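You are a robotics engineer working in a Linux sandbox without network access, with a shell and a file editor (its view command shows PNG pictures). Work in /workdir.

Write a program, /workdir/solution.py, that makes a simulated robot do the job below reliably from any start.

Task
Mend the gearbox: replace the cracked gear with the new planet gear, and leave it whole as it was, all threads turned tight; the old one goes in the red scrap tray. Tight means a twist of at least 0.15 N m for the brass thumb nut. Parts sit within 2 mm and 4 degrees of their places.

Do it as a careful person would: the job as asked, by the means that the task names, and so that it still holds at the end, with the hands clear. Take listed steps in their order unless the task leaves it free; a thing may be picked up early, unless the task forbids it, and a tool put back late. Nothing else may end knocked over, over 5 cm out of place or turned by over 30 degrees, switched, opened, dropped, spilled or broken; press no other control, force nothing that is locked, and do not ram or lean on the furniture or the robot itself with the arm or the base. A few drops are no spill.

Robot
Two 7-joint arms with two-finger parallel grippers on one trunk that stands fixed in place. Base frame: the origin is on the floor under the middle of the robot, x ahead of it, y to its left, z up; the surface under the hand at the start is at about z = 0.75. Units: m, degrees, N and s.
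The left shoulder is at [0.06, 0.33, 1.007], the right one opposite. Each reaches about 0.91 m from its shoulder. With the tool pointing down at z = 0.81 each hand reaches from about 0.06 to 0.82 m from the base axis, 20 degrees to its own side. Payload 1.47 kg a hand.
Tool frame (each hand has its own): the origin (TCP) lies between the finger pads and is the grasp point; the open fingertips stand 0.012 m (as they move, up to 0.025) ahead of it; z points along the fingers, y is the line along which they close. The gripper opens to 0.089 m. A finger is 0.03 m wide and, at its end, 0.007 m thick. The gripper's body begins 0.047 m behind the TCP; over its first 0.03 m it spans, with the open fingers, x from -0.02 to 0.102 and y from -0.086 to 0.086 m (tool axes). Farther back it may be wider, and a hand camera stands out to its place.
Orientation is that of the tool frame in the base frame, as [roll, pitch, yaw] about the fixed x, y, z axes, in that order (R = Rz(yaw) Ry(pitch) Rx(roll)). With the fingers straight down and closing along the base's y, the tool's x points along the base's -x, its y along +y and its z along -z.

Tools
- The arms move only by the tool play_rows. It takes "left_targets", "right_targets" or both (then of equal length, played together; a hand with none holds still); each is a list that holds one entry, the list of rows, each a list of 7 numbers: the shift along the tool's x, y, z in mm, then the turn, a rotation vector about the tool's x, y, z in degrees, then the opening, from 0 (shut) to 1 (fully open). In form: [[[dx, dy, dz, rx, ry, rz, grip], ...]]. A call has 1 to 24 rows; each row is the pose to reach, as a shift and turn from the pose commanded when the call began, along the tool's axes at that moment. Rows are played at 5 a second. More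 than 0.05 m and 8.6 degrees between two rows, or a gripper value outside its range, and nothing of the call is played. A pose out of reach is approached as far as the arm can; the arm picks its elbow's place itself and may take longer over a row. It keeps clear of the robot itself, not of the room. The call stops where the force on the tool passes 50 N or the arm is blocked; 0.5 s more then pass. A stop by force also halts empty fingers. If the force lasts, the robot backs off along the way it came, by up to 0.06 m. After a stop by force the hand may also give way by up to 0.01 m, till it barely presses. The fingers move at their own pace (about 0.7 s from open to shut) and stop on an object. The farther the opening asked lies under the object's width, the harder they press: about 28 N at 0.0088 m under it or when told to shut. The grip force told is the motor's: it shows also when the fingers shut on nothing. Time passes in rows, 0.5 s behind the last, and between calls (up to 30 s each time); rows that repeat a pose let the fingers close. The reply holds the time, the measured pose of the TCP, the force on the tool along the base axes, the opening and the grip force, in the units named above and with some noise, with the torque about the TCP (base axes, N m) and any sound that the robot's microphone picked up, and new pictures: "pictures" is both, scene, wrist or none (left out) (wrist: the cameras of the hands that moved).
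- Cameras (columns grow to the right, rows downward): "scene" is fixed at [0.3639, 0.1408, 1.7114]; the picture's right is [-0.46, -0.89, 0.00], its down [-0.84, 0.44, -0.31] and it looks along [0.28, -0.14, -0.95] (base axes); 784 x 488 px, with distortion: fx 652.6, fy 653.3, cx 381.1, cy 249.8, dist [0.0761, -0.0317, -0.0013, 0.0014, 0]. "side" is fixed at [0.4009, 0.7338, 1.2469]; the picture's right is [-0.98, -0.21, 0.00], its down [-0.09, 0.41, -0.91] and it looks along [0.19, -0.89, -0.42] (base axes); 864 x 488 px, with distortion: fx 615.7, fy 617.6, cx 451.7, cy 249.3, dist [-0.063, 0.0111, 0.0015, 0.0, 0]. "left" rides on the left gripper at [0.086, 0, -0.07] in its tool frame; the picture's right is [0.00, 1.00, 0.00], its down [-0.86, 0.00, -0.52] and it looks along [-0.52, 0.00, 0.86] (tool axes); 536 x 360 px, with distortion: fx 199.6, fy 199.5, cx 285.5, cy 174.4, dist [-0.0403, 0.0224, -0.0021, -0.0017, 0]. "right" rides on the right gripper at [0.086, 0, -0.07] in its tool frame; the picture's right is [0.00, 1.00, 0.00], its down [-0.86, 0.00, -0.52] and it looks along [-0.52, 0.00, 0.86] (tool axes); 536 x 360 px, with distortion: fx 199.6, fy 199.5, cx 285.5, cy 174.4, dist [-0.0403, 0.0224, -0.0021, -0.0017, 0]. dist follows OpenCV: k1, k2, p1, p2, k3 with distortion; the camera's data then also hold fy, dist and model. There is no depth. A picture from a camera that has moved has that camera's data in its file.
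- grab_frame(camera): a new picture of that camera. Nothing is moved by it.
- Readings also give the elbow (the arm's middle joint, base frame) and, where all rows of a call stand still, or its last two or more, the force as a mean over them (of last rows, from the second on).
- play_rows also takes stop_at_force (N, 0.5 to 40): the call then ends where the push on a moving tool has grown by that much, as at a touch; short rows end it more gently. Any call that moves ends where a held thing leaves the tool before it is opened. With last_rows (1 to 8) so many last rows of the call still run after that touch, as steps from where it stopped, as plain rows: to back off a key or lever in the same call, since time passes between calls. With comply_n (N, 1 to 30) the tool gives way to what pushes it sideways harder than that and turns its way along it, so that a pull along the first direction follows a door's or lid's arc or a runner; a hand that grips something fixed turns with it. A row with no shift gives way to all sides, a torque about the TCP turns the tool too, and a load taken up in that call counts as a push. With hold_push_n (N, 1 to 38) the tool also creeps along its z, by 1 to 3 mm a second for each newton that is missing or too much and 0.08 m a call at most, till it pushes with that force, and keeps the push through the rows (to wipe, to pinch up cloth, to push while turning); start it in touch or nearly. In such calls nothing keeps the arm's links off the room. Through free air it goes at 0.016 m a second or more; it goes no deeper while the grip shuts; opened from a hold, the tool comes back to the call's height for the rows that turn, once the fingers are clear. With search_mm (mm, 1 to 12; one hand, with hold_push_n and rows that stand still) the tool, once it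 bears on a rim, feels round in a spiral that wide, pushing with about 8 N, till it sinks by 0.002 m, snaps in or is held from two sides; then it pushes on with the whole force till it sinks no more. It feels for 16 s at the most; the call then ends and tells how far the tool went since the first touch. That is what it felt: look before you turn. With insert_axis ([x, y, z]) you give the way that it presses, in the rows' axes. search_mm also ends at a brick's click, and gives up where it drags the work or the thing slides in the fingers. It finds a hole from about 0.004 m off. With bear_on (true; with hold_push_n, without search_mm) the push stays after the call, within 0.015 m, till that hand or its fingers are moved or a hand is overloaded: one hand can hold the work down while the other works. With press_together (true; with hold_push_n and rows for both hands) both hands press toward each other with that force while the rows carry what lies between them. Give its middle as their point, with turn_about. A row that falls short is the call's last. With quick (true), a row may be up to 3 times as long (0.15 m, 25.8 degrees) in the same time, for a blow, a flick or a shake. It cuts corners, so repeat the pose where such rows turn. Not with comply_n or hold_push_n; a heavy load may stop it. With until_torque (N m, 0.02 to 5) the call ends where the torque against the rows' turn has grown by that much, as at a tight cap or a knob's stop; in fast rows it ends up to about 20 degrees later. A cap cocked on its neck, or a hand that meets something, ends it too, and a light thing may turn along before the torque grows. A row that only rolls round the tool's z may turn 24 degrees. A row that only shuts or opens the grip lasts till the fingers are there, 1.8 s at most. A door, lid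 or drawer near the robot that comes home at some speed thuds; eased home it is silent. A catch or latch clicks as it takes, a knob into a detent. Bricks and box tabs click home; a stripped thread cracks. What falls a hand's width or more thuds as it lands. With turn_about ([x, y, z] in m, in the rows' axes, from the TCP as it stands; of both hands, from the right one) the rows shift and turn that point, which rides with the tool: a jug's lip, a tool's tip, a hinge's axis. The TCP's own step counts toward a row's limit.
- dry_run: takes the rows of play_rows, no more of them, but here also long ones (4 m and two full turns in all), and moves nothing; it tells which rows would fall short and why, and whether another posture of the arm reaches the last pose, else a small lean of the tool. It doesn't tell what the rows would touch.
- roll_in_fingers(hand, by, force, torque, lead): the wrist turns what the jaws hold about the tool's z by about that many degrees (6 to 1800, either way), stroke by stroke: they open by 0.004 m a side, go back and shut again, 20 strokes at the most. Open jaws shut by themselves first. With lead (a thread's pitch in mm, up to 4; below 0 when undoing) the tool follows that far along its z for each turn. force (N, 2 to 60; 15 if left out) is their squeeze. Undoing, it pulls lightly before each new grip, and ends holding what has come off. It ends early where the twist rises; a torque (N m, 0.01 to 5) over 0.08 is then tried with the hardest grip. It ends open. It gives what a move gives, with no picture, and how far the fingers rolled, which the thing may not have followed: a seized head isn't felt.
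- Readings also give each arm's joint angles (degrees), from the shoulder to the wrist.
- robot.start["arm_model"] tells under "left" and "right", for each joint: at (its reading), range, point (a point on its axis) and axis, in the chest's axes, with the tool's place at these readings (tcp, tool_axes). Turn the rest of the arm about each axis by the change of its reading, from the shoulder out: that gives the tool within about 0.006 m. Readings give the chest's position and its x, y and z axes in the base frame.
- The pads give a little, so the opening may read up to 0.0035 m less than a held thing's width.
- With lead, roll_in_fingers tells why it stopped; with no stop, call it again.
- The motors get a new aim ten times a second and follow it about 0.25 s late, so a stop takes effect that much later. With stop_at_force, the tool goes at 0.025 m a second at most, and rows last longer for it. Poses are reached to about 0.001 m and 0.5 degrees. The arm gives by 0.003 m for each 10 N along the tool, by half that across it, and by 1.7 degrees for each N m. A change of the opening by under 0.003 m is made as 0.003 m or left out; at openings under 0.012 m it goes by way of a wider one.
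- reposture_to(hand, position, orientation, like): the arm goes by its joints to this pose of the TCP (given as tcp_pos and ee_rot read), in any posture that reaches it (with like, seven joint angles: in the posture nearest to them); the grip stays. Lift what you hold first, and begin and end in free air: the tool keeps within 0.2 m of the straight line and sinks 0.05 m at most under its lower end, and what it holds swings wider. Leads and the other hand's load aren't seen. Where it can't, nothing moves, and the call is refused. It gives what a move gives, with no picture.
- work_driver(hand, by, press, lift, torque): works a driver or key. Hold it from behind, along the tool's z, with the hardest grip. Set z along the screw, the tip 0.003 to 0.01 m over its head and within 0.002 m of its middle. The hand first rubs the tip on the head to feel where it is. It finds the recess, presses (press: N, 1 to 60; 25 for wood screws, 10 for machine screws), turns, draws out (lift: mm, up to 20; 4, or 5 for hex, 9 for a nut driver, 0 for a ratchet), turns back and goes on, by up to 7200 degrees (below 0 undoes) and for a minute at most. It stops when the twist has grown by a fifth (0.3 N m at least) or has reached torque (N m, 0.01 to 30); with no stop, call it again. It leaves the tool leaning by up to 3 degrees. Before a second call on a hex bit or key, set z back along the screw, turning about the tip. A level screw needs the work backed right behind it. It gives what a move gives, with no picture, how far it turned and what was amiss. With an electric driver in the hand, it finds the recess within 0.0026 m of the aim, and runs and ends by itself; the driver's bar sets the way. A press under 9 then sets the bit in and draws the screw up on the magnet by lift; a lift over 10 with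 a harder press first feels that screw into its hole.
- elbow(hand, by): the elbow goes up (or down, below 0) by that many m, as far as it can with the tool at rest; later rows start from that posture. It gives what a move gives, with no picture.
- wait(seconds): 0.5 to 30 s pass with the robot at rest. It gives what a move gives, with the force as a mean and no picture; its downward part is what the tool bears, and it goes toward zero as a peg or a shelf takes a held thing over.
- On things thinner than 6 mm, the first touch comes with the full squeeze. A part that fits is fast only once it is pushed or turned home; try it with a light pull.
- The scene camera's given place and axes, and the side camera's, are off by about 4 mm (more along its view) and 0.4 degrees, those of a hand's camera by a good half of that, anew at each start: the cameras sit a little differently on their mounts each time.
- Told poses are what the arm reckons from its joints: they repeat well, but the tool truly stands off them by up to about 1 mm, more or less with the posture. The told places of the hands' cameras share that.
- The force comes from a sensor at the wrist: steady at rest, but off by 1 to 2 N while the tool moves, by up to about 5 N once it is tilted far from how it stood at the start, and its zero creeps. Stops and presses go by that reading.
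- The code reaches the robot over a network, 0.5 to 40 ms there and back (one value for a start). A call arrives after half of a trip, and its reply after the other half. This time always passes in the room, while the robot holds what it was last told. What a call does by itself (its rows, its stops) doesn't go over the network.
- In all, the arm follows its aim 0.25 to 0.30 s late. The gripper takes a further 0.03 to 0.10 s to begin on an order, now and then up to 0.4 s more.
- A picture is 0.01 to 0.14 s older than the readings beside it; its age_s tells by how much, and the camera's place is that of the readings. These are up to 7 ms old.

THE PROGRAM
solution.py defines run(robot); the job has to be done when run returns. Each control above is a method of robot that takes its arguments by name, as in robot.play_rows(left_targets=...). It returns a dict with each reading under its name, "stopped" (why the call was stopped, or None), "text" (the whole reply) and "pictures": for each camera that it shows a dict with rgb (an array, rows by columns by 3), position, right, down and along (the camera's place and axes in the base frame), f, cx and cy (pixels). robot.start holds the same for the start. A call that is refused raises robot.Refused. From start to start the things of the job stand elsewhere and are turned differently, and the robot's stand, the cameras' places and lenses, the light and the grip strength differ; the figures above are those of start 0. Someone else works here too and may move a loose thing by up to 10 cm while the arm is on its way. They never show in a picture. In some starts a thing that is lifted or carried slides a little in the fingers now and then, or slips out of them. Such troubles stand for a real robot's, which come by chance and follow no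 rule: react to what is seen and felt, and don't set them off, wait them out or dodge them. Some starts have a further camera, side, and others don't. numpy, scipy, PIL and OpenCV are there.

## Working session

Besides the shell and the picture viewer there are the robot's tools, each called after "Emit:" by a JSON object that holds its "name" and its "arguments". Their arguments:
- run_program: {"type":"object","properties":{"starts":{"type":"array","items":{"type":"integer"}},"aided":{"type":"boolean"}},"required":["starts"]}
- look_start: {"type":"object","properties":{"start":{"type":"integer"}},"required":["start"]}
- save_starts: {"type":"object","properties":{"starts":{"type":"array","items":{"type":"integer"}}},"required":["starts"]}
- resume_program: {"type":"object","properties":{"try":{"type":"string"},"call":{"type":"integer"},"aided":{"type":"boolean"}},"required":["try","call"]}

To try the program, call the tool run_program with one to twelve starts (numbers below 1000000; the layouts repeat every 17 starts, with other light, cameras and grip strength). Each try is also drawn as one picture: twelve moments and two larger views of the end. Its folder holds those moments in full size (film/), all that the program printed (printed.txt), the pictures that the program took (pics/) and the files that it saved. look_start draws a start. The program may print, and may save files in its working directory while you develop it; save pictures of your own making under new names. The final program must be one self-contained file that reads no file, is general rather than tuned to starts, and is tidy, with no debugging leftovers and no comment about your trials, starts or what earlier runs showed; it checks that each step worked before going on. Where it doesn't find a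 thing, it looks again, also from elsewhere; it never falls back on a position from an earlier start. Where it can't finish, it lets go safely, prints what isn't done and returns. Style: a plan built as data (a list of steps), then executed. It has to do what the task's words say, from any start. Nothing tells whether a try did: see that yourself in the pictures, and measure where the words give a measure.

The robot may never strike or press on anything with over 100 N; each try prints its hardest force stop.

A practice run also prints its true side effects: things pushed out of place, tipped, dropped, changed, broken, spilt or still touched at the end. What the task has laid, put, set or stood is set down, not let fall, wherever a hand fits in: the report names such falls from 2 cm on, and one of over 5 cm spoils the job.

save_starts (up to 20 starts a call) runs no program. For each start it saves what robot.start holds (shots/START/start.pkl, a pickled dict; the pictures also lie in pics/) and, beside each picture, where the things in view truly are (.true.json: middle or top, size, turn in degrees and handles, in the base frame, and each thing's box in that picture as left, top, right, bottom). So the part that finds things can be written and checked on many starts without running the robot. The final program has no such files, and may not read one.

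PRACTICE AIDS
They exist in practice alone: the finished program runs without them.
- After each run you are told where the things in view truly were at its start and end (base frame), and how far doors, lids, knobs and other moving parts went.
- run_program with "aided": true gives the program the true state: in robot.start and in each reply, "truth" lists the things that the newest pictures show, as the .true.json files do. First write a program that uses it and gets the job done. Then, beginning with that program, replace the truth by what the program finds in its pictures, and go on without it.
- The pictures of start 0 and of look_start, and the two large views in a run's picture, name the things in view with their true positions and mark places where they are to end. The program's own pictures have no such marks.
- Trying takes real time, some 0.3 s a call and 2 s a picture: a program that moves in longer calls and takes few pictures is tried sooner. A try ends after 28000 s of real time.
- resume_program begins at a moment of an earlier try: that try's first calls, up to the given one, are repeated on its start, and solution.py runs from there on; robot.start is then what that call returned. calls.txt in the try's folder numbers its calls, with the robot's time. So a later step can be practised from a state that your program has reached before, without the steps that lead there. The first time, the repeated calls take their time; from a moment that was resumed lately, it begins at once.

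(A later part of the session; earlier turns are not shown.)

```bash
cd /workdir && cat src/20_find.py
```

```text
# ---------------------------------------------------------------- measuring in a picture

def find_hole(view, guess, radius, reach, face, rim=2.0):
    """The middle of a dark round hole in a level face, within `reach` of `guess`; None if there is none.

    `face` tells how well colours fit that face, which reaches `rim` times as far out as the hole.
    """
    plan = view.plan(guess, reach + (rim + 0.5) * radius, radius / 10)
    light = brightness(plan.rgb)
    x, y = plan.kernel(rim * radius)
    r, bearing = np.hypot(x, y), np.arctan2(y, x)
    border = (r > 1.25 * radius) & (r < rim * radius)
    sides = [plan.mean(light, border & (np.cos(bearing - a) > 0.7)) for a in np.arange(6) * np.pi / 3]
    darker = np.sort(sides, 0)[:3].mean(0) - plan.band(light, 0, 0.8 * radius)
    darker *= (plan.mean(face(plan.rgb), border) > 0.5) & (np.linalg.norm(plan.points - guess, axis=-1) < reach)
    for middle in plan.peaks(darker, 0.2, 1.0, most=1):
        return fit_edge(view, middle, radius)
    return None


def fit_edge(view, centre, radius):
    """The middle of the circle of about that radius along which the brightness rises outward."""
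    radii, count = radius * np.linspace(0.4, 1.6, 25), 48
    for _ in range(3):
        rise = np.diff(view.around(centre, radii, count)[0].mean(-1), axis=1).clip(0) ** 2 + 1e-9
        edge = rise @ (radii[1:] + radii[:-1]) / 2 / rise.sum(1)
        weight = np.sqrt(rise.sum(1) / np.median(rise.sum(1))).clip(0, 1)
        fit = least_squares(lambda q: weight * (spokes(count)[:, :2] @ q[:2] + q[2] - edge / radius), [0, 0, 1],
                            loss="soft_l1", f_scale=0.05)
        centre = centre + [*fit.x[:2] * radius, 0]
    return centre


def ripple(values, order, weight=1.0):
    """Heading and strength of the pattern that repeats `order` times in values taken round a circle."""
    weight = weight * np.ones(len(values))
    turns = np.exp(2j * np.pi * order * np.arange(len(values)) / len(values))
    wave = np.average((values - np.average(values, weights=weight)) * turns, weights=weight)
    return float(np.degrees(np.angle(wave)) / order), float(abs(wave))


def studs_of(centre, turn, scale=1.0):
    return [centre + scale * STUD_CIRCLE * unit(turn + 120 * k) for k in range(3)]


def calibrate(sightings, top, turn, height_doubt):
    """Fit a hand camera's mount and the gearbox's place to the nuts' holes, seen from several sides.

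    `sightings` holds (view, number of the nut, pixel). Returns the mount, the point amid the nuts' tops,
    the first nut's heading and the worst miss in pixels.
    """
    def misses(q):
        studs, pixels = studs_of(q[6:9], q[9]), []
        for view, k, seen in sightings:
            view.remount(q[:6])
            pixels.append((view.project(studs[k]) - seen) / 0.3)
        return np.concatenate([*pixels, q[:3] / 0.003, q[3:6] / np.radians(0.25), [(q[8] - top[2]) / height_doubt]])

    fit = least_squares(misses, [*np.zeros(6), *top, turn], x_scale=[0.001] * 9 + [1.0])
    return fit.x[:6], fit.x[6:9], float(fit.x[9]), 0.3 * abs(fit.fun[:-7]).max()
```

```bash
cd /workdir && cat src/30_parts.py
```

```text
# ---------------------------------------------------------------- the parts

Drum = namedtuple("Drum", "radius low high inner off heading", defaults=(0.0, 0.0, 0.0))


@lru_cache(maxsize=None)
def surface(drums, step):
    """Points about `step` apart on upright cylinders or tubes, each `off` the origin at its heading."""
    def ticks(first, last):
        return np.linspace(first, last, int((last - first) / step) + 2)

    points = []
    for radius, low, high, inner, off, bearing in drums:
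        profile = {(r, z) for z in (low, high) for r in ticks(inner, radius)}
        profile |= {(r, z) for r in (inner, radius) for z in ticks(low, high) if r}
        points += [r * spokes(int(2 * np.pi * r / step) + 1) + UP * z + off * unit(bearing) for r, z in sorted(profile)]
    return np.vstack(points)


class Part:
    """A loose part: `place` is the middle of its underside, `turn` the heading of a tooth, spoke or long side.

    `hints` gives places where a wide picture may show it; `measure` gives place and turn from a close one.
    """
    radius = height = width = opening = bore = 0.0
    drums = ()          # its shape, with the bulk of it first
    ledge = 0.0         # height of what lies under the fingertips beside the grip
    clearance = 0.002   # how far the fingertips stay above that
    grip_circle = 0.0   # how far from its middle it is gripped

    def __init__(self, name, paint):
        self.name, self.paint, self.place, self.turn = name, paint, None, 0.0
        self.tilt = Rotation.identity()
        self.seat = None        # where it belongs in the gearbox
        self.fitted = False
        self.astray = False     # fallen, so that it may lie anywhere and anyhow
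        self.swing = 35.0       # the roll of the wrist with which it is best picked up

    @property
    def axis(self):
        return self.tilt.apply(UP)

    def tipped(self, yaw):
        """By how much its top is tipped toward a heading."""
        return float(np.degrees(np.arctan2(self.axis @ unit(yaw), self.axis[2])))

    def lay(self, place, rotation):
        """Note a pose that may be any way up."""
        self.place, self.tilt = place, Rotation.align_vectors([rotation.apply(UP)], [UP])[0]
        self.turn = heading((self.tilt.inv() * rotation).apply(unit(0)))

    def stand(self, place, fitted=False):
        self.place, self.tilt, self.fitted, self.astray = place, Rotation.identity(), fitted, False

    def posed(self, points):
        return self.place + (self.tilt * Rotation.from_euler("z", self.turn, degrees=True)).apply(points)

    def points(self, step=0.004):
        return self.posed(surface(self.drums, step))

    def handles(self):
        """The pieces by which it can be gripped after a fall."""
        return self.drums

    def grips(self):
        """Each way to take the part: the hand's yaw, the point under the fingertips, and how much worse it is."""
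        return [(yaw, self.place, 0) for yaw in range(0, 360, 10)]

    def measure_held(self, view, place, turn):
        """Place and turn of the part in the hand, given where it is thought to be; None if it does not show there."""
        return self.measure(view, place, 0.007)

    def hints(self, view, centre, half):
        plan = view.plan(centre + UP * 0.7 * self.height, half, 0.002)
        colour = self.colour(plan.rgb) * plan.seen
        score = plan.band(colour, 0.3 * self.radius, 0.8 * self.radius) - plan.band(
            colour, self.radius + 0.008, self.radius + 0.014)
        return [at(point, centre[2]) for point in plan.peaks(score, 0.3, 1.8 * self.radius)]


class Nut(Part):
    radius, height, width, opening, bore = NUT_RADIUS, NUT_HEIGHT, 2 * NUT_RADIUS, 0.40, NUT_HOLE
    drums = (Drum(NUT_RADIUS, COLLAR_HEIGHT, NUT_HEIGHT), Drum(COLLAR_RADIUS, 0, COLLAR_HEIGHT))
    clearance = 0.0035

    @staticmethod
    def colour(rgb):
        """Brass, or the glare of its polished face."""
        return np.maximum(painted(rgb, BRASS), ((rgb[..., :2].min(-1) - 200) / 25).clip(0, 1))

    def measure(self, view, guess, reach):
        hole = find_hole(view, guess + UP * self.height, NUT_HOLE, reach, self.colour, rim=3.0)
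        return None if hole is None else (hole - UP * self.height, 0.0)


class Gear(Part):
    radius, height, width, opening, bore = GEAR_RADIUS, GEAR_HEIGHT, 2 * HUB_RADIUS, 0.33, BORE_RADIUS
    ledge = TEETH_HEIGHT
    drums = (Drum(GEAR_RADIUS, 0, TEETH_HEIGHT), Drum(HUB_RADIUS, TEETH_HEIGHT, GEAR_HEIGHT))
    PITCH = 360 / GEAR_TEETH

    def __init__(self, name, paint):
        super().__init__(name, paint)
        self.mesh = 0.0         # angle from the hand's yaw to a tooth that the gearbox wants
        self.set_back = 0.003   # the hub is held off the fingers' middle, so that they clear the ring gear

    def colour(self, rgb):
        if self.paint != PALE:
            return painted(rgb, ORANGE)
        low, high = rgb.min(-1), rgb.max(-1)
        return (low > 0.65 * high) * (low / np.percentile(low, 40).clip(15) - 1).clip(0, 1) ** 0.5

    def face(self, rgb):
        return 1.0 * (rgb.min(-1) > 0.6 * rgb.max(-1)) if self.paint == PALE else painted(rgb, (16, 14, 0.3))

    def teeth(self, view, place):
        """Heading of a tooth, from the gear's outline; in a slanting view, from the side that faces the camera."""
        edges = [view.around(place + UP * z, np.linspace(0.0178, 0.0192, 4), 8 * GEAR_TEETH)[0] for z in (0, TEETH_HEIGHT)]
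        tooth = np.min([((rgb[..., 0] - rgb[..., 1]) / (rgb[..., 0] + 25)).clip(0).mean(1) for rgb in edges], 0)
        slanting = apart(view.place, place) > 0.4 * (view.place[2] - place[2])
        off = abs(wrap(np.arange(len(tooth)) * 360 / len(tooth) - heading(view.place - place)))
        return ripple(tooth, GEAR_TEETH, (1 - off / 40).clip(0) if slanting else 1.0)[0]

    def measure(self, view, guess, reach):
        bore = find_hole(view, guess + UP * self.height, BORE_RADIUS, reach, self.face, rim=1.9)
        return None if bore is None else (bore - UP * self.height, self.teeth(view, bore - UP * self.height))

    def grips(self):
        yaws = self.turn - self.mesh + self.PITCH * np.arange(GEAR_TEETH)
        return [(yaw, self.place - more * self.set_back * unit(yaw), 2 * (more - 1)) for yaw in yaws for more in (1, 2.5)]


class Cover(Part):
    radius, height, width, opening, bore = RING_RADIUS, COVER_HEIGHT, BOSS_WIDTH, 0.30, BORE_RADIUS
    bosses = tuple(Drum(BOSS_WIDTH / 2, 0, COVER_HEIGHT, 0, STUD_CIRCLE, bearing) for bearing in (0, 120, 240))
    drums = (Drum(RING_RADIUS, 0, COVER_HEIGHT, COVER_INNER), *bosses,
             *[Drum(SPOKE_WIDTH / 2, 0, COVER_HEIGHT, 0, off, bearing) for off in (0.004, 0.011, 0.018, 0.042) for bearing in (0, 120, 240)])
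    grip_circle = 0.026

    @staticmethod
    def colour(rgb):
        return painted(rgb, BLUE)

    def hints(self, view, centre, half, step=0.002):
        plan = view.plan(centre + UP * self.height, half + 0.075, step)
        blue = self.colour(plan.rgb) * plan.seen
        score = plan.band(blue, COVER_INNER, self.radius) - plan.band(blue, 0.064, 0.072) - 0.4 * plan.band(blue, 0.016, 0.04)
        score *= np.linalg.norm(plan.points - at(centre, plan.points[0, 0, 2]), axis=-1) < 1.42 * half
        return [at(point, centre[2]) for point in plan.peaks(score, 0.3, 0.1)]

    def measure(self, view, guess, reach):
        for place in self.hints(view, guess, reach, 0.001)[:1]:
            top = place + UP * self.height
            blue = self.colour(view.around(top, np.linspace(0.016, 0.042, 8))[0]).mean(1)
            turn = self.turn + wrap(ripple(blue, 3)[0] - self.turn, 120)
            return self.by_holes(view, place, turn) or (place, turn)
        return None

    def measure_held(self, view, place, turn):
        """From the two holes away from the fingers; how far apart they seem tells how much the cover sags."""
        wanted = sorted(studs_of(place + UP * self.height, turn), key=lambda point: apart(point, view.place))[:2]
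        holes = [find_hole(view, point, COVER_HOLE, 0.005, self.colour, rim=2.6) for point in wanted]
        if any(hole is None for hole in holes):
            return None
        one, other = view.place + (holes - view.place) * apart(*wanted) / apart(*holes)
        twist, sag = wrap(heading(one - other) - heading(wanted[0] - wanted[1])), wanted[0][2] - one[2]
        ahead = unit(heading(place - np.mean(wanted, 0)) + twist)
        tipped = -np.degrees(sag / (self.grip_circle + STUD_CIRCLE / 2))
        middle = (one + other) / 2 + STUD_CIRCLE / 2 * (ahead - UP * np.radians(tipped))
        down = -UP - ahead * np.radians(tipped)
        return (middle + self.height * down, turn + twist, tipped) if abs(tipped) < 10 else None

    def lay(self, place, rotation):
        """Either face may be up."""
        if rotation.apply(UP)[2] < 0:
            place, rotation = place + rotation.apply(UP * self.height), rotation * Rotation.from_euler("x", np.pi)
        super().lay(place, rotation)

    def by_holes(self, view, place, turn):
        """Place and turn from the holes for the studs, or None if fewer than two of them show."""
        wanted = np.array(studs_of(place + UP * self.height, turn))
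        holes = [find_hole(view, point, COVER_HOLE, 0.005, self.colour, rim=2.6) for point in wanted]
        pairs = [(k, hole) for k, hole in enumerate(holes) if hole is not None]
        if len(pairs) < 2:
            return None
        fit = least_squares(lambda q: np.concatenate([(studs_of(at(q, 0), q[2])[k] - hole)[:2] * 1000 for k, hole in pairs]),
                            [*place[:2], turn], x_scale=[0.001, 0.001, 1])
        return (at(fit.x, place[2]), float(fit.x[2])) if abs(fit.fun).max() < 0.8 else None

    def grips(self):
        return [(yaw, self.place + self.grip_circle * unit(yaw), 0) for yaw in self.turn + np.array([0, 120, 240])]

    def handles(self):
        rim = (RING_RADIUS - COVER_INNER) / 2
        return [*self.bosses, *[Drum(rim, 0, COVER_HEIGHT, 0, RING_RADIUS - rim, bearing) for bearing in range(0, 360, 10)]]


class Tray(Part):
    radius, height = np.hypot(*TRAY_SIZE) / 2, TRAY_HEIGHT

    def patches(self, view, centre, half):
        """The red patches of a picture: middle, heading of the long side, and the lengths of the sides."""
        plan = view.plan(centre + UP * self.height, half, 0.002)
        red = ((painted(plan.rgb, RED) > 0.5) & plan.seen).astype(np.uint8)
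        outlines = cv2.findContours(cv2.morphologyEx(red, cv2.MORPH_OPEN, np.ones((3, 3))), cv2.RETR_EXTERNAL,
                                    cv2.CHAIN_APPROX_SIMPLE)[0]
        for outline in sorted(outlines, key=cv2.contourArea, reverse=True):
            if cv2.contourArea(outline) * plan.step ** 2 > 0.2 * np.prod(TRAY_SIZE):
                middle, sides, angle = cv2.minAreaRect(outline)
                middle = at(plan.points[0, 0, :2] + np.array(middle) * plan.step, centre[2])
                yield middle, angle + 90 * (sides[1] > sides[0]), (np.sort(sides)[::-1] + 1) * plan.step

    def hints(self, view, centre, half):
        return [middle for middle, _, _ in self.patches(view, centre, half)]

    def measure(self, view, guess, reach):
        for middle, turn, sides in self.patches(view, guess, reach + 0.09):
            if abs(sides - TRAY_SIZE).max() < 0.012:
                return middle, turn
        return None

    def inside(self, points):
        x, y = (abs((points - self.place) @ unit(self.turn + a)) for a in (0, 90))
        return (x < TRAY_SIZE[0] / 2 - 0.004) & (y < TRAY_SIZE[1] / 2 - 0.004) & (points[..., 2] < self.place[2] + self.height)

    def holds(self, view, part):
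        """Whether the tray's floor shows a patch that is not red, as large as that part."""
        plan = view.plan(self.place + UP * 0.01, self.radius, 0.001)
        inside = self.inside(plan.points) & plan.seen
        pale = (plan.rgb.min(-1) > 0.6 * plan.rgb.max(-1)) & (plan.rgb.min(-1) > 1.5 * np.median(plan.rgb.min(-1)[inside]))
        return (pale & inside).sum() * plan.step ** 2 > 0.3 * np.pi * part.radius ** 2

    def points(self, step=0.004):
        long, short = np.diag([*TRAY_SIZE, 0])[:2] / 2
        rim = [side * a + f * b for a, b in ((long, short), (short, long)) for side in (-1, 1)
               for f in np.linspace(-1, 1, int(TRAY_SIZE[0] / step) + 2)]
        return self.posed(np.vstack([rim + UP * z for z in np.linspace(0, self.height, int(self.height / step) + 2)]))
```

```bash
cd /workdir && cat src/40_arm.py
```

```text
# ---------------------------------------------------------------- one arm

class Halt(Exception):
    """The job cannot go on."""


class Trapped(Halt):
    """A fallen part cannot be got at while the cover is on."""


    """A step went wrong in a way that another attempt may mend."""


def pointing_down(yaw, lean=0.0):
    """Tool axes with the fingers down and the camera behind them, looking along `yaw`; `lean` tips them ahead."""
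    return Rotation.from_euler("xyz", [180, lean, 180 + yaw], degrees=True)


def hand_gaps(points, tip, yaw, lean, opening):
    """How far each point is from the hand, which is taken as a few boxes that reach upward without end."""
    x, y, z = pointing_down(yaw, lean).inv().apply(points - tip).T
    jaw = opening * Arm.STROKE / 2
    boxes = [(-0.015, 0.015, jaw + 0.008, 0.0), (-0.015, 0.015, jaw + 0.018, 0.017), (-0.018, 0.018, jaw + 0.035, 0.04),
             (-0.02, 0.02, jaw + 0.05, 0.058), (-0.065, 0.07, 0.045, 0.1), (0.068, 0.105, 0.018, 0.072)]
    return np.min([np.linalg.norm([np.maximum(back - x, x - front).clip(0), (abs(y) - side).clip(0), (z + low).clip(0)], axis=0)
                   for back, front, side, low in boxes], axis=0)


class Arm:
    """Moves are given for the point between the fingertips, with the hand's yaw and lean."""
    STROKE, TIP = 0.0888, 0.025
    LINKS, WRIST_OFFSET, WRIST_HEIGHT = 0.649, 0.076, 0.272

    def __init__(self, robot, name, readings):
        self.robot, self.name, self.readings = robot, name, readings
        self.side = 1 if name == "left" else -1
        self.shoulder = np.array([0.06, 0.33 * self.side, 1.007])
        self.mount = np.zeros(6)
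        self.opening, self.parked = 1.0, False
        self.leans = (0, 15)                            # how far the hand may lean back and ahead
        self.held, self.span = None, 0.0                # the part in the hand, and the fingers' width on it
        self.offset, self.shape = np.zeros(3), None     # its place and its surface, from the fingertips
        self.lag, self.upright = 0.0, 0.0               # its turn from the yaw, and the lean at which it is upright
        self.aim = (self.read("tcp_pos"), self.axes)    # the commanded pose, from which rows are counted

    # what it reads

    def read(self, what):
        return np.array(self.readings[f"{self.name}_{what}"], float)

    @property
    def axes(self):
        return Rotation.from_euler("xyz", self.read("ee_rot"), degrees=True)

    @property
    def tip(self):
        return self.read("tcp_pos") + self.axes.apply([0, 0, self.TIP])

    @property
    def lean(self):
        return float(self.read("ee_rot")[1])

    @property
    def yaw(self):
        """The hand's yaw, counted on through the wrist's whole range."""
        rough = self.yaw_at(self.tip, self.read("joint angles")[6] + 180)
        return float(rough + wrap(self.read("ee_rot")[2] - 180 - rough))

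    @property
    def width(self):
        return float(self.read("gripper_width"))

    @property
    def lowest(self):
        """Height of the fingers' lowest edge; they draw back a little as they open or shut."""
        drawn_back = np.interp(self.width, [0, 0.013, 0.023, 0.036, 0.053, 0.089], [0.7, 0, 0, 0.6, 2.8, 12.8]) / 1000
        return self.tip[2] + drawn_back - 0.015 * abs(np.sin(np.radians(self.lean)))

    # where it can go

    def yaw_at(self, point, swing):
        """The yaw at which the wrist is rolled `swing` degrees into its range of a little under one turn."""
        return heading(point - self.shoulder) + self.side * swing

    def swing(self, point, yaw):
        return (self.side * (yaw - heading(point - self.shoulder))) % 360

    def spans(self, point, yaw, lean, spare):
        """Whether the arm is long enough for a pose, with so much to spare."""
        along = pointing_down(yaw, lean).apply([0, 0, 1])
        wrist = point - self.WRIST_HEIGHT * along - self.shoulder
        return np.hypot(wrist @ along, np.linalg.norm(np.cross(wrist, along)) - self.WRIST_OFFSET) < self.LINKS - spare

    def reaches(self, point, yaw, lean=0.0):
        margin = 12 + 0.7 * max(abs(lean) - 15, 0)
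        wrist = point - self.WRIST_HEIGHT * pointing_down(yaw, lean).apply(UP)
        return self.spans(point, yaw, lean, 0.004) and margin <= self.swing(point, yaw) <= 360 - margin and wrist[0] > 0.26

    def within_reach(self, point, yaw, lean=0.0, spare=0.004):
        """The point itself, or the nearest one toward the shoulder for which the arm is long enough."""
        nearer = (point - d * unit(heading(point - self.shoulder)) for d in np.arange(0, 0.5, 0.002))
        return next((p for p in nearer if self.spans(p, yaw, lean, spare)), point)

    # moving

    def play(self, rows, **options):
        """Play rows, and return the reply. Raises Again if the part in the hand is lost on the way."""
        reply = self.robot.play_rows(**{f"{self.name}_targets": [[[*map(float, row), self.opening] for row in rows]]}, **options)
        self.readings.update(reply)
        self.parked = False
        place, axes = self.aim
        self.aim = (place + axes.apply(np.array(rows[-1][:3]) / 1000), axes * Rotation.from_rotvec(rows[-1][3:], degrees=True))
        if reply["stopped"] or "hold_push_n" in options or np.linalg.norm(self.read("tcp_pos") - self.aim[0]) > 0.005:
            self.follow(1.0)
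        elif np.linalg.norm(self.read("force")) < 1.5:
            self.follow(0.15)
        if self.held and self.width < min(0.006, self.span / 2):
            part, self.held = self.held, None
            if not part.fitted:
                part.place, part.astray = self.grasp()[0], True
            raise Again(f"{part.name} slipped out of the fingers")
        return reply

    def follow(self, share):
        """Draw the reckoning of the commanded pose toward the measured one."""
        place, axes = self.aim
        self.aim = (place + share * (self.read("tcp_pos") - place), axes * (axes.inv() * self.axes) ** share)

    def move(self, point, yaw=None, lean=None, step=0.03, **options):
        """Go straight to a pose, as far as the arm's length allows. Returns why the move was stopped, or None."""
        yaw = self.yaw if yaw is None else self.yaw_at(point, self.swing(point, yaw))
        first = np.array([*self.tip, self.yaw, self.lean])
        last = np.array([*point, yaw, self.lean if lean is None else lean])
        count = int(max(np.linalg.norm((last - first)[:3]) / step, np.linalg.norm((last - first)[3:]) / 7.5)) + 1
        for leg in np.array_split(np.linspace(first, last, count + 1)[1:], (count - 1) // 24 + 1):
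            tcp, back, rows = self.aim[0], self.aim[1].inv(), []
            for pose in leg:
                axes, tip = pointing_down(*pose[3:]), self.within_reach(pose[:3], *pose[3:], spare=0.001)
                shift = back.apply(tip - axes.apply([0, 0, self.TIP]) - tcp)
                rows.append([*1000 * shift, *(back * axes).as_rotvec(degrees=True)])
            stopped = self.play(rows, **options)["stopped"]
            if stopped or np.linalg.norm(self.tip - tip) > 0.01:
                return stopped or "it fell short"
        return None

    def spin(self, by, rise=0.0, step=24.0, **options):
        """Roll about the fingers' axis, anticlockwise as seen from above."""
        count = int(np.ceil(abs(by) / step))
        return self.play([[0, 0, -1000 * rise * f, 0, 0, -by * f] for f in np.arange(1, count + 1) / count], **options)["stopped"]

    def travel(self, point, yaw, lean=0.0):
        """Go through free air to a pose above the work: up first, about level, and with long rolls made near the robot."""
        if self.tip[2] < point[2] - 0.003:
            self.rise(point[2])
        if abs(self.lean) > 17:
            self.move(self.tip, lean=0)
        if abs(lean) > 17:
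            self.travel(point, yaw)
        point = self.within_reach(point, yaw, lean)
        roll = self.yaw_at(point, self.swing(point, yaw)) - self.yaw
        spare = np.sign(roll) * (abs(roll) - 45) if abs(roll) > 60 and max(abs(lean), abs(self.lean)) < 2 else 0
        late = spare if point[0] < self.tip[0] else 0
        if spare and not late:
            self.spin(spare)
        stopped = self.move(point, yaw - late, lean)
        if late and not stopped:
            stopped = self.spin(late) or self.move(point, yaw, lean)
        if stopped:
            raise Again(f"the {self.name} hand did not get where it was sent")

    def rise(self, height, **options):
        """Go straight up out of the work, then in toward the shoulder if the arm is too short for more."""
        tip, yaw, lean = self.tip, self.yaw, self.lean
        top = self.within_reach(at(tip, height), yaw, lean)
        if apart(top, tip) > 0 and height > tip[2] + 0.03:
            self.move(tip + UP * 0.025, **options)
        return self.move(top, **options)

    def lower(self, point, yaw, lean=0.0):
        """Come down to a pose, ready to stop at anything in the way."""
        for stage in ([point + UP * 0.02] if apart(point, self.tip) > 0.004 and self.tip[2] > point[2] + 0.03 else []) + [point]:
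            if self.move(stage, yaw, lean, step=0.01, stop_at_force=6):
                raise Again(f"something was in the way of the {self.name} hand")

    def touch(self, point, yaw, lean=0.0, force=2.5):
        """Feel down toward a pose; tells whether something was met."""
        return bool(self.move(point, yaw, lean, step=0.001, stop_at_force=force))

    def grip(self, opening):
        self.opening = opening
        self.play([np.zeros(6)])

    def look(self):
        """A picture from the hand's camera, once the arm is at rest."""
        reply = self.play([np.zeros(6)] * 2, pictures="wrist")
        return View(reply["pictures"][self.name], self.mount)

    def glance(self):
        """A picture without waiting, good for what the hand holds."""
        return View(self.robot.grab_frame(camera=self.name)["pictures"][self.name], self.mount)

    def tuck_elbow(self):
        """Swing the elbow in toward the trunk, away from whatever stands beside the robot."""
        self.readings.update(self.robot.reposture_to(
            hand=self.name, position=self.read("tcp_pos").tolist(), orientation=self.read("ee_rot").tolist(),
            like=[-15.0, -20.0, 30.0, 115.0, 10.0, 80.0, -160.0]))
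        self.follow(1.0)

    def park(self):
        """Stand by, high up in front of the shoulder."""
        if not self.parked:
            spot = self.shoulder + [0.32, -0.04 * self.side, 0.11]
            if self.tip[2] < BENCH_Z + 0.2:
                self.rise(BENCH_Z + 0.22)
            if abs(self.lean) > 2:
                self.move(self.tip, lean=0)
            if self.swing(self.tip, self.yaw) > 90:
                self.spin(self.yaw_at(self.tip, 45) - self.yaw)
            self.move(spot, self.yaw_at(spot, 35), 0)
            self.parked = True

    # the part in the hand

    def seize(self, part, least=None, most=None):
        """Shut the fingers on a part, and check by their width that it is between them."""
        opening = self.opening
        self.grip(0.0)
        if not (least or part.width - 0.004) < self.width < (most or part.width + 0.002):
            self.grip(max(opening, part.opening))
            raise Again(f"the fingers did not get hold of {part.name}")
        self.held, self.span, self.shape = part, self.width, self.axes.inv().apply(part.points() - self.tip)
        self.note_grasp(part.place, part.turn, part.tipped(self.yaw))

    def note_grasp(self, place, turn, tipped=0.0):
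        self.offset, self.lag, self.upright = self.axes.inv().apply(place - self.tip), turn - self.yaw, self.lean + tipped

    def grasp(self):
        """Place and turn of the part in the hand."""
        return self.tip + self.axes.apply(self.offset), self.yaw + self.lag

    def tip_for(self, place, yaw, lean=0.0):
        """Where the fingertips are when the part in the hand is at `place`."""
        return place - pointing_down(yaw, lean).apply(self.offset)

    def tip_over(self, spot, yaw, lean):
        """Where the fingertips are when they, or the part in the hand, come down on a spot."""
        shape = pointing_down(yaw, lean).apply(self.shape)
        return spot - at(shape.mean(0), min(shape[:, 2].min(), -0.015 * abs(np.sin(np.radians(lean)))))

    def release(self):
        part, self.held = self.held, None
        part.place, part.turn = self.grasp()
        self.grip(max(part.opening, (self.span + 0.01) / self.STROKE))
```

```bash
cd /workdir && cat src/50_bench.py
```

```text
# ---------------------------------------------------------------- the bench and what stands on it

Grip = namedtuple("Grip", "cost arm tip yaw lean")
LEANS = (0, 5, 10, 15)


class Workshop:
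    """Both arms and all that is known about the gearbox, the loose parts and the room around them."""
    MAP_HALF, MAP_STEP = 0.32, 0.002

    def __init__(self, robot):
        self.robot = robot
        readings = dict(robot.start)
        self.arms = [Arm(robot, name, readings) for name in ("left", "right")]
        self.main = self.arms[0]
        self.centre = None          # on the bench, under the middle of the gearbox
        self.turn = self.ears = 0.0
        self.gap = None             # number of the pin whose gear is cracked
        self.nuts = [Nut(f"the {which} nut", BRASS) for which in ("first", "second", "third")]
        self.cover, self.tray = Cover("the cover", BLUE), Tray("the scrap tray", RED)
        self.new_gear, self.old_gear = Gear("the new gear", ORANGE), Gear("the cracked gear", PALE)
        self.parts = [*self.nuts, self.cover, self.tray, self.new_gear, self.old_gear]
        self.grid = self.bare = self.clutter = None
        self.kept = {}              # bench places set aside for parts

    def stud(self, number, height):
        return studs_of(self.centre + UP * height, self.turn)[number]

    @property
    def ceiling(self):
        """Height at which the fingertips, and what they hold, pass over everything."""
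        return self.centre[2] + NUT_TOP + 0.02

    def use(self, arm):
        for other in self.arms:
            if other is not arm:
                other.park()
        return arm

    def fixed_view(self):
        return View(self.robot.grab_frame(camera="scene")["pictures"]["scene"])

    # room for the hand

    def bodies(self, but, step):
        """The paint and the surface points of the gearbox's pieces, and of all parts but one."""
        pins = [(STUD_CIRCLE, self.turn + 120 * k) for k in range(3)]
        planets = [pin for k, pin in enumerate(pins) if k != self.gap]
        pieces = {
            None: [Drum(MOTOR_RADIUS, 0, PLATE_LOW), Drum(PLATE_RADIUS, PLATE_LOW, PLATE_TOP)],
            GREEN: [Drum(RING_RADIUS, PLATE_TOP, RING_TOP, RING_INNER),
                    *[Drum(EAR_RADIUS, PLATE_TOP, RING_TOP, 0, EAR_CIRCLE, self.ears + side) for side in (0, 180)]],
            BRASS: [Drum(SUN_RADIUS, PLATE_TOP, PLATE_TOP + TEETH_HEIGHT), Drum(SUN_HUB, PLATE_TOP, RING_TOP)],
            PALE: [Drum(r, PLATE_TOP, top, 0, *pin) for pin in pins for r, top in ((PIN_RADIUS, PIN_TOP), (STUD_RADIUS, STUD_TOP))],
            ORANGE: [Drum(d.radius, PLATE_TOP + d.low, PLATE_TOP + d.high, 0, *pin) for pin in planets for d in Gear.drums],
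        }
        return ([(paint, self.centre + surface(tuple(drums), step)) for paint, drums in pieces.items()]
                + [(p.paint, p.points(step)) for p in self.parts if p.place is not None and p is not but])

    def obstacles(self, but=None, step=0.004):
        return np.vstack([points for _, points in self.bodies(but, step)])

    def hidden(self, eye, points):
        """Which points the gearbox hides from a camera at `eye`."""
        behind = False
        for height in np.linspace(PLATE_TOP - 0.008, COVER_TOP, 4):
            share = (eye[2] - self.centre[2] - height) / (eye[2] - points[..., 2:])
            behind |= np.linalg.norm((eye + share * (points - eye) - self.centre)[..., :2], axis=-1) < PLATE_RADIUS + 0.004
        return behind

    def pose_cost(self, arm, tip, yaw, lean, opening, obstacles, least=0.001):
        """How awkward a pose down among the parts is; infinite if the hand cannot take it."""
        if not (arm.reaches(tip, yaw, lean) and arm.reaches(tip + UP * 0.025, yaw, lean)):
            return np.inf
        gap = hand_gaps(obstacles, tip, yaw, lean, opening).min()
        if gap < least:
            return np.inf
        near = self.clutter[np.linalg.norm((self.clutter - tip)[:, :2], axis=1) < 0.14 + abs(lean) / 250]
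        heights = (0.03, 0.1, 0.2) if abs(lean) > 17 else (0.1,)
        crowded = sum((hand_gaps(near + UP * z, tip, yaw, lean, opening) < 0.01).sum() for z in heights)
        return 2000 * max(0.012 - gap, 0) + 0.5 * crowded

    def best_grip(self, arm, part, lean):
        """The cheapest way for this arm to get down to a part with this lean, or None."""
        obstacles, grips = self.obstacles(but=part), []
        for yaw, tip, cost in part.grips():
            cost += lean + self.pose_cost(arm, tip + UP * part.ledge, yaw, lean, part.opening, obstacles)
            cost += abs(arm.swing(tip, yaw) - (arm.swing(arm.tip, arm.yaw) if arm.held else part.swing)) / 50
            cost += 4 * self.hidden(at(tip - 0.066 * unit(yaw), self.ceiling + 0.095), tip - 0.02 * unit(yaw))
            grips.append(Grip(cost, arm, tip, yaw, lean))
        return min((grip for grip in grips if grip.cost < np.inf), key=lambda grip: grip.cost, default=None)

    def any_grip(self, part):
        """A level grip of the main hand if there is one, else the cheapest of all, or None."""
        others = (self.best_grip(arm, part, lean) for arm in self.arms for lean in LEANS)
        return self.best_grip(self.main, part, 0) or min(filter(None, others), key=lambda grip: grip.cost, default=None)

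    def free_spot(self, part, near, suits):
        """A bare place for the part, close to `near`, of which `suits` approves; None if there is none."""
        room = cv2.distanceTransform(self.bare.astype(np.uint8), cv2.DIST_L2, 5) * self.MAP_STEP
        spots = self.grid[::5, ::5][room[::5, ::5] > part.radius + 0.006]
        others = [(p.place, p.radius) for p in self.parts if p is not part and p.place is not None and not p.fitted]
        others += [(place, p.radius) for p, place in self.kept.items() if p is not part] + [(self.centre, PLATE_RADIUS + 0.015)]
        for margin in (0.03, 0.015):
            for spot in sorted(spots, key=lambda s: apart(s, near)):
                if all(apart(spot, place) > radius + part.radius + margin for place, radius in others) and suits(spot):
                    return spot
        return None

    def easy(self, arm, part, spot):
        """Whether the arm has room to spare for taking the part up from that spot."""
        yaw = arm.yaw_at(spot, 30)
        tip = spot + UP * part.ledge + part.grip_circle * unit(yaw)
        return (arm.reaches(at(tip + 0.02 * unit(yaw), self.ceiling), yaw)
                and self.pose_cost(arm, tip, yaw, 0, part.opening, self.obstacles(but=part)) < 1)

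    def put_cost(self, arm, spot, yaw, obstacles):
        """How awkward it is to put the part in the hand down; one that cannot be righted at once needs room for more turns."""
        leans = [arm.upright] if arm is not self.main or arm.leans[0] <= arm.upright <= arm.leans[1] else arm.leans
        opening = max(arm.held.opening, (arm.span + 0.01) / arm.STROKE)
        return sum(self.pose_cost(arm, arm.tip_over(spot, yaw, lean), yaw, lean, opening, obstacles) for lean in np.clip(leans, *arm.leans))

    # looking

    def overviews(self, arm):
        """Pictures of the bench from high up, from one side of the gearbox after another."""
        for ahead, across in [(0.03, 0.0), (-0.1, -0.11), (-0.22, 0.0), (-0.1, 0.11), (0.03, 0.16), (0.0, -0.2)]:
            under = self.centre + [ahead, across * arm.side, 0.22]
            yaw = arm.yaw_at(under, 30)
            self.use(arm).opening = 1.0
            arm.travel(under + 0.086 * unit(yaw), yaw)
            yield arm.look()

    def map_bench(self, views):
        """Find the bare bench: the wide patches without edges that reach the robot's side of the gearbox."""
        seen = self.bare = False
        for view in views:
            plan = view.plan(self.centre, self.MAP_HALF, self.MAP_STEP)
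            clear = plan.seen & view.clear(plan.points) & ~self.hidden(view.place, plan.points)
            light = np.log(cv2.GaussianBlur(plan.rgb, (0, 0), 1.0) + 15)
            smooth = clear & (cv2.morphologyEx(light, cv2.MORPH_GRADIENT, np.ones((3, 3))).max(-1) < 0.11)
            _, labels, stats, _ = cv2.connectedComponentsWithStats(smooth.astype(np.uint8), connectivity=4)
            wide = (stats[:, cv2.CC_STAT_AREA] > 0.008 / self.MAP_STEP ** 2) & (stats[:, cv2.CC_STAT_LEFT] < 0.6 * len(labels))
            self.grid, self.bare, seen = plan.points, self.bare | (smooth & wide[labels]), seen | clear
        specks = cv2.morphologyEx((seen & ~self.bare).astype(np.uint8), cv2.MORPH_OPEN, np.ones((9, 9)))
        self.clutter = self.grid[::4, ::4][specks[::4, ::4] > 0]

    def hints(self, part, view):
        """Places on the bench where a picture may show the part, other than those of its like."""
        taken = [p.place for p in self.parts if type(p) is type(part) and p is not part and p.place is not None]
        return [hint for hint in part.hints(view, self.centre, 0.35)
                if np.linalg.norm((self.grid[self.bare] - hint)[:, :2], axis=1).min() < 0.06
                and not self.hidden(view.place, hint + UP * part.height) and all(apart(hint, p) > 0.015 for p in taken)]

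    def hover(self, grip):
        """Hold the hand's camera over a grip, and take a picture."""
        arm = self.use(grip.arm)
        arm.travel(at(grip.tip + 0.02 * unit(grip.yaw), self.ceiling), grip.yaw, grip.lean)
        return arm.look()

    def look_closely(self, part, guess):
        """Measure a part near a guess, with the hand that would take it. Returns the picture and whether it was there."""
        known, part.place = part.place, at(guess, self.centre[2])
        nearest = min(self.arms, key=lambda arm: apart(arm.shoulder, guess))
        grip = self.any_grip(part) or Grip(0, nearest, part.place, nearest.yaw_at(guess, 30), 0)
        grip.arm.opening = max(part.opening, 0.4)
        view = self.hover(grip)
        found = part.measure(view, part.place, 0.018)
        part.place, part.turn = found or (known, part.turn)
        return view, found is not None

    def locate(self, part):
        """Find a loose part afresh: where it was last, else wherever a wider picture hints at it. Returns a close picture."""
        last, tried = part.place, []
        first, found = self.look_closely(part, last)
        if found:
            return first

        def pictures():
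            yield first
            yield from islice(self.overviews(self.main), 6 if part is self.tray else 2)

        for view in pictures():
            for hint in sorted(self.hints(part, view), key=lambda h: apart(h, last)):
                if apart(hint, last) < 0.14 and all(apart(hint, other) > 0.015 for other in tried):
                    tried.append(hint)
                    close, found = self.look_closely(part, hint)
                    if found:
                        return close
        part.astray = part is not self.tray
        raise Again(f"{part.name} is not where it was")

    # handling parts on the bench

    def passing_height(self, arm):
        """Height of the fingertips at which the part in the hand just clears the gearbox."""
        hanging = max(np.linalg.norm(arm.shape[:, ::2], axis=1).max(), 0.015) if arm.held.astray else max(arm.offset[2], 0.004)
        return self.obstacles(but=arm.held)[:, 2].max() + 0.005 + hanging

    def take(self, part, grip):
        """Take a part off the bench: feel for what lies beside the grip, and shut the fingers just above that."""
        _, arm, tip, yaw, lean = grip
        ledge = tip + UP * (part.ledge + 0.015 * np.sin(np.radians(lean)))
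        self.use(arm).opening = part.opening
        arm.travel(at(ledge, self.ceiling), yaw, lean)
        arm.lower(ledge + UP * 0.005, yaw, lean)
        if arm.touch(ledge - UP * 0.006, yaw, lean):
            part.place = at(part.place, arm.lowest - part.ledge)
            ledge = at(ledge, arm.tip[2])
        arm.move(ledge + UP * part.clearance, yaw, lean)
        arm.seize(part)

    def set_down(self, arm, spot):
        """Put the part in the hand down, as upright as can be, with a yaw that leaves the hand room and needs little roll."""
        part, lean = arm.held, np.clip(arm.upright, *arm.leans)
        obstacles, swing = self.obstacles(but=part), arm.swing(arm.tip, arm.yaw)
        costs = {yaw: self.put_cost(arm, spot, yaw, obstacles) for yaw in range(0, 360, 5)}
        yaw = min(costs, key=lambda yaw: costs[yaw] + abs(arm.swing(spot, yaw) - swing) / 30)
        if costs[yaw] == np.inf:
            raise Again(f"the {arm.name} hand has no room to put {part.name} down")
        tip = arm.tip_over(spot, yaw, lean)
        arm.travel(at(tip, self.passing_height(arm)), yaw, lean)
        if costs[yaw] < 8 and not part.astray:
            arm.move(tip + UP * 0.03, yaw, lean)
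        arm.lower(tip + UP * (0.012 if part.astray else 0.004), yaw, lean)
        if not arm.touch(tip - UP * 0.008, yaw, lean):
            raise Again(f"{part.name} met nothing to stand on")
        arm.release()
        arm.rise(self.ceiling)

    def put_aside(self, arm, takers=()):
        """Put the part in the hand on a free place nearby, from which the main arm and `takers` can take it."""
        part, obstacles = arm.held, self.obstacles(but=arm.held)

        def suits(spot):
            yaws = (arm.yaw_at(spot, swing) for swing in (30, 180, 135, 225, 90, 270))
            return (all(self.easy(taker, part, spot) for taker in (self.main, *takers))
                    and any(self.put_cost(arm, spot, yaw, obstacles) < 3 for yaw in yaws))

        way_out = self.centre + 0.08 * unit(heading(arm.tip - self.centre)) + [-0.05, 0, 0]
        spot = self.free_spot(part, self.kept.get(part, way_out), suits)
        if spot is None:
            raise Halt(f"there is no room to put {part.name} down")
        self.set_down(arm, spot)

    def fetch(self, part):
        """Get a loose part into the main hand, held level; what lies too far off is first brought nearer."""
        if part.astray:
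            raise (Trapped if self.cover.fitted else Halt)(f"no hand can get at {part.name}")
        for _ in range(3):
            self.locate(part)
            grip = self.any_grip(part)
            if grip is None:
                part.astray = True
                break
            self.take(part, grip)
            if grip.arm is self.main and grip.lean == 0:
                return
            self.put_aside(grip.arm)
        raise Again(f"{part.name} is hard to get at")
```

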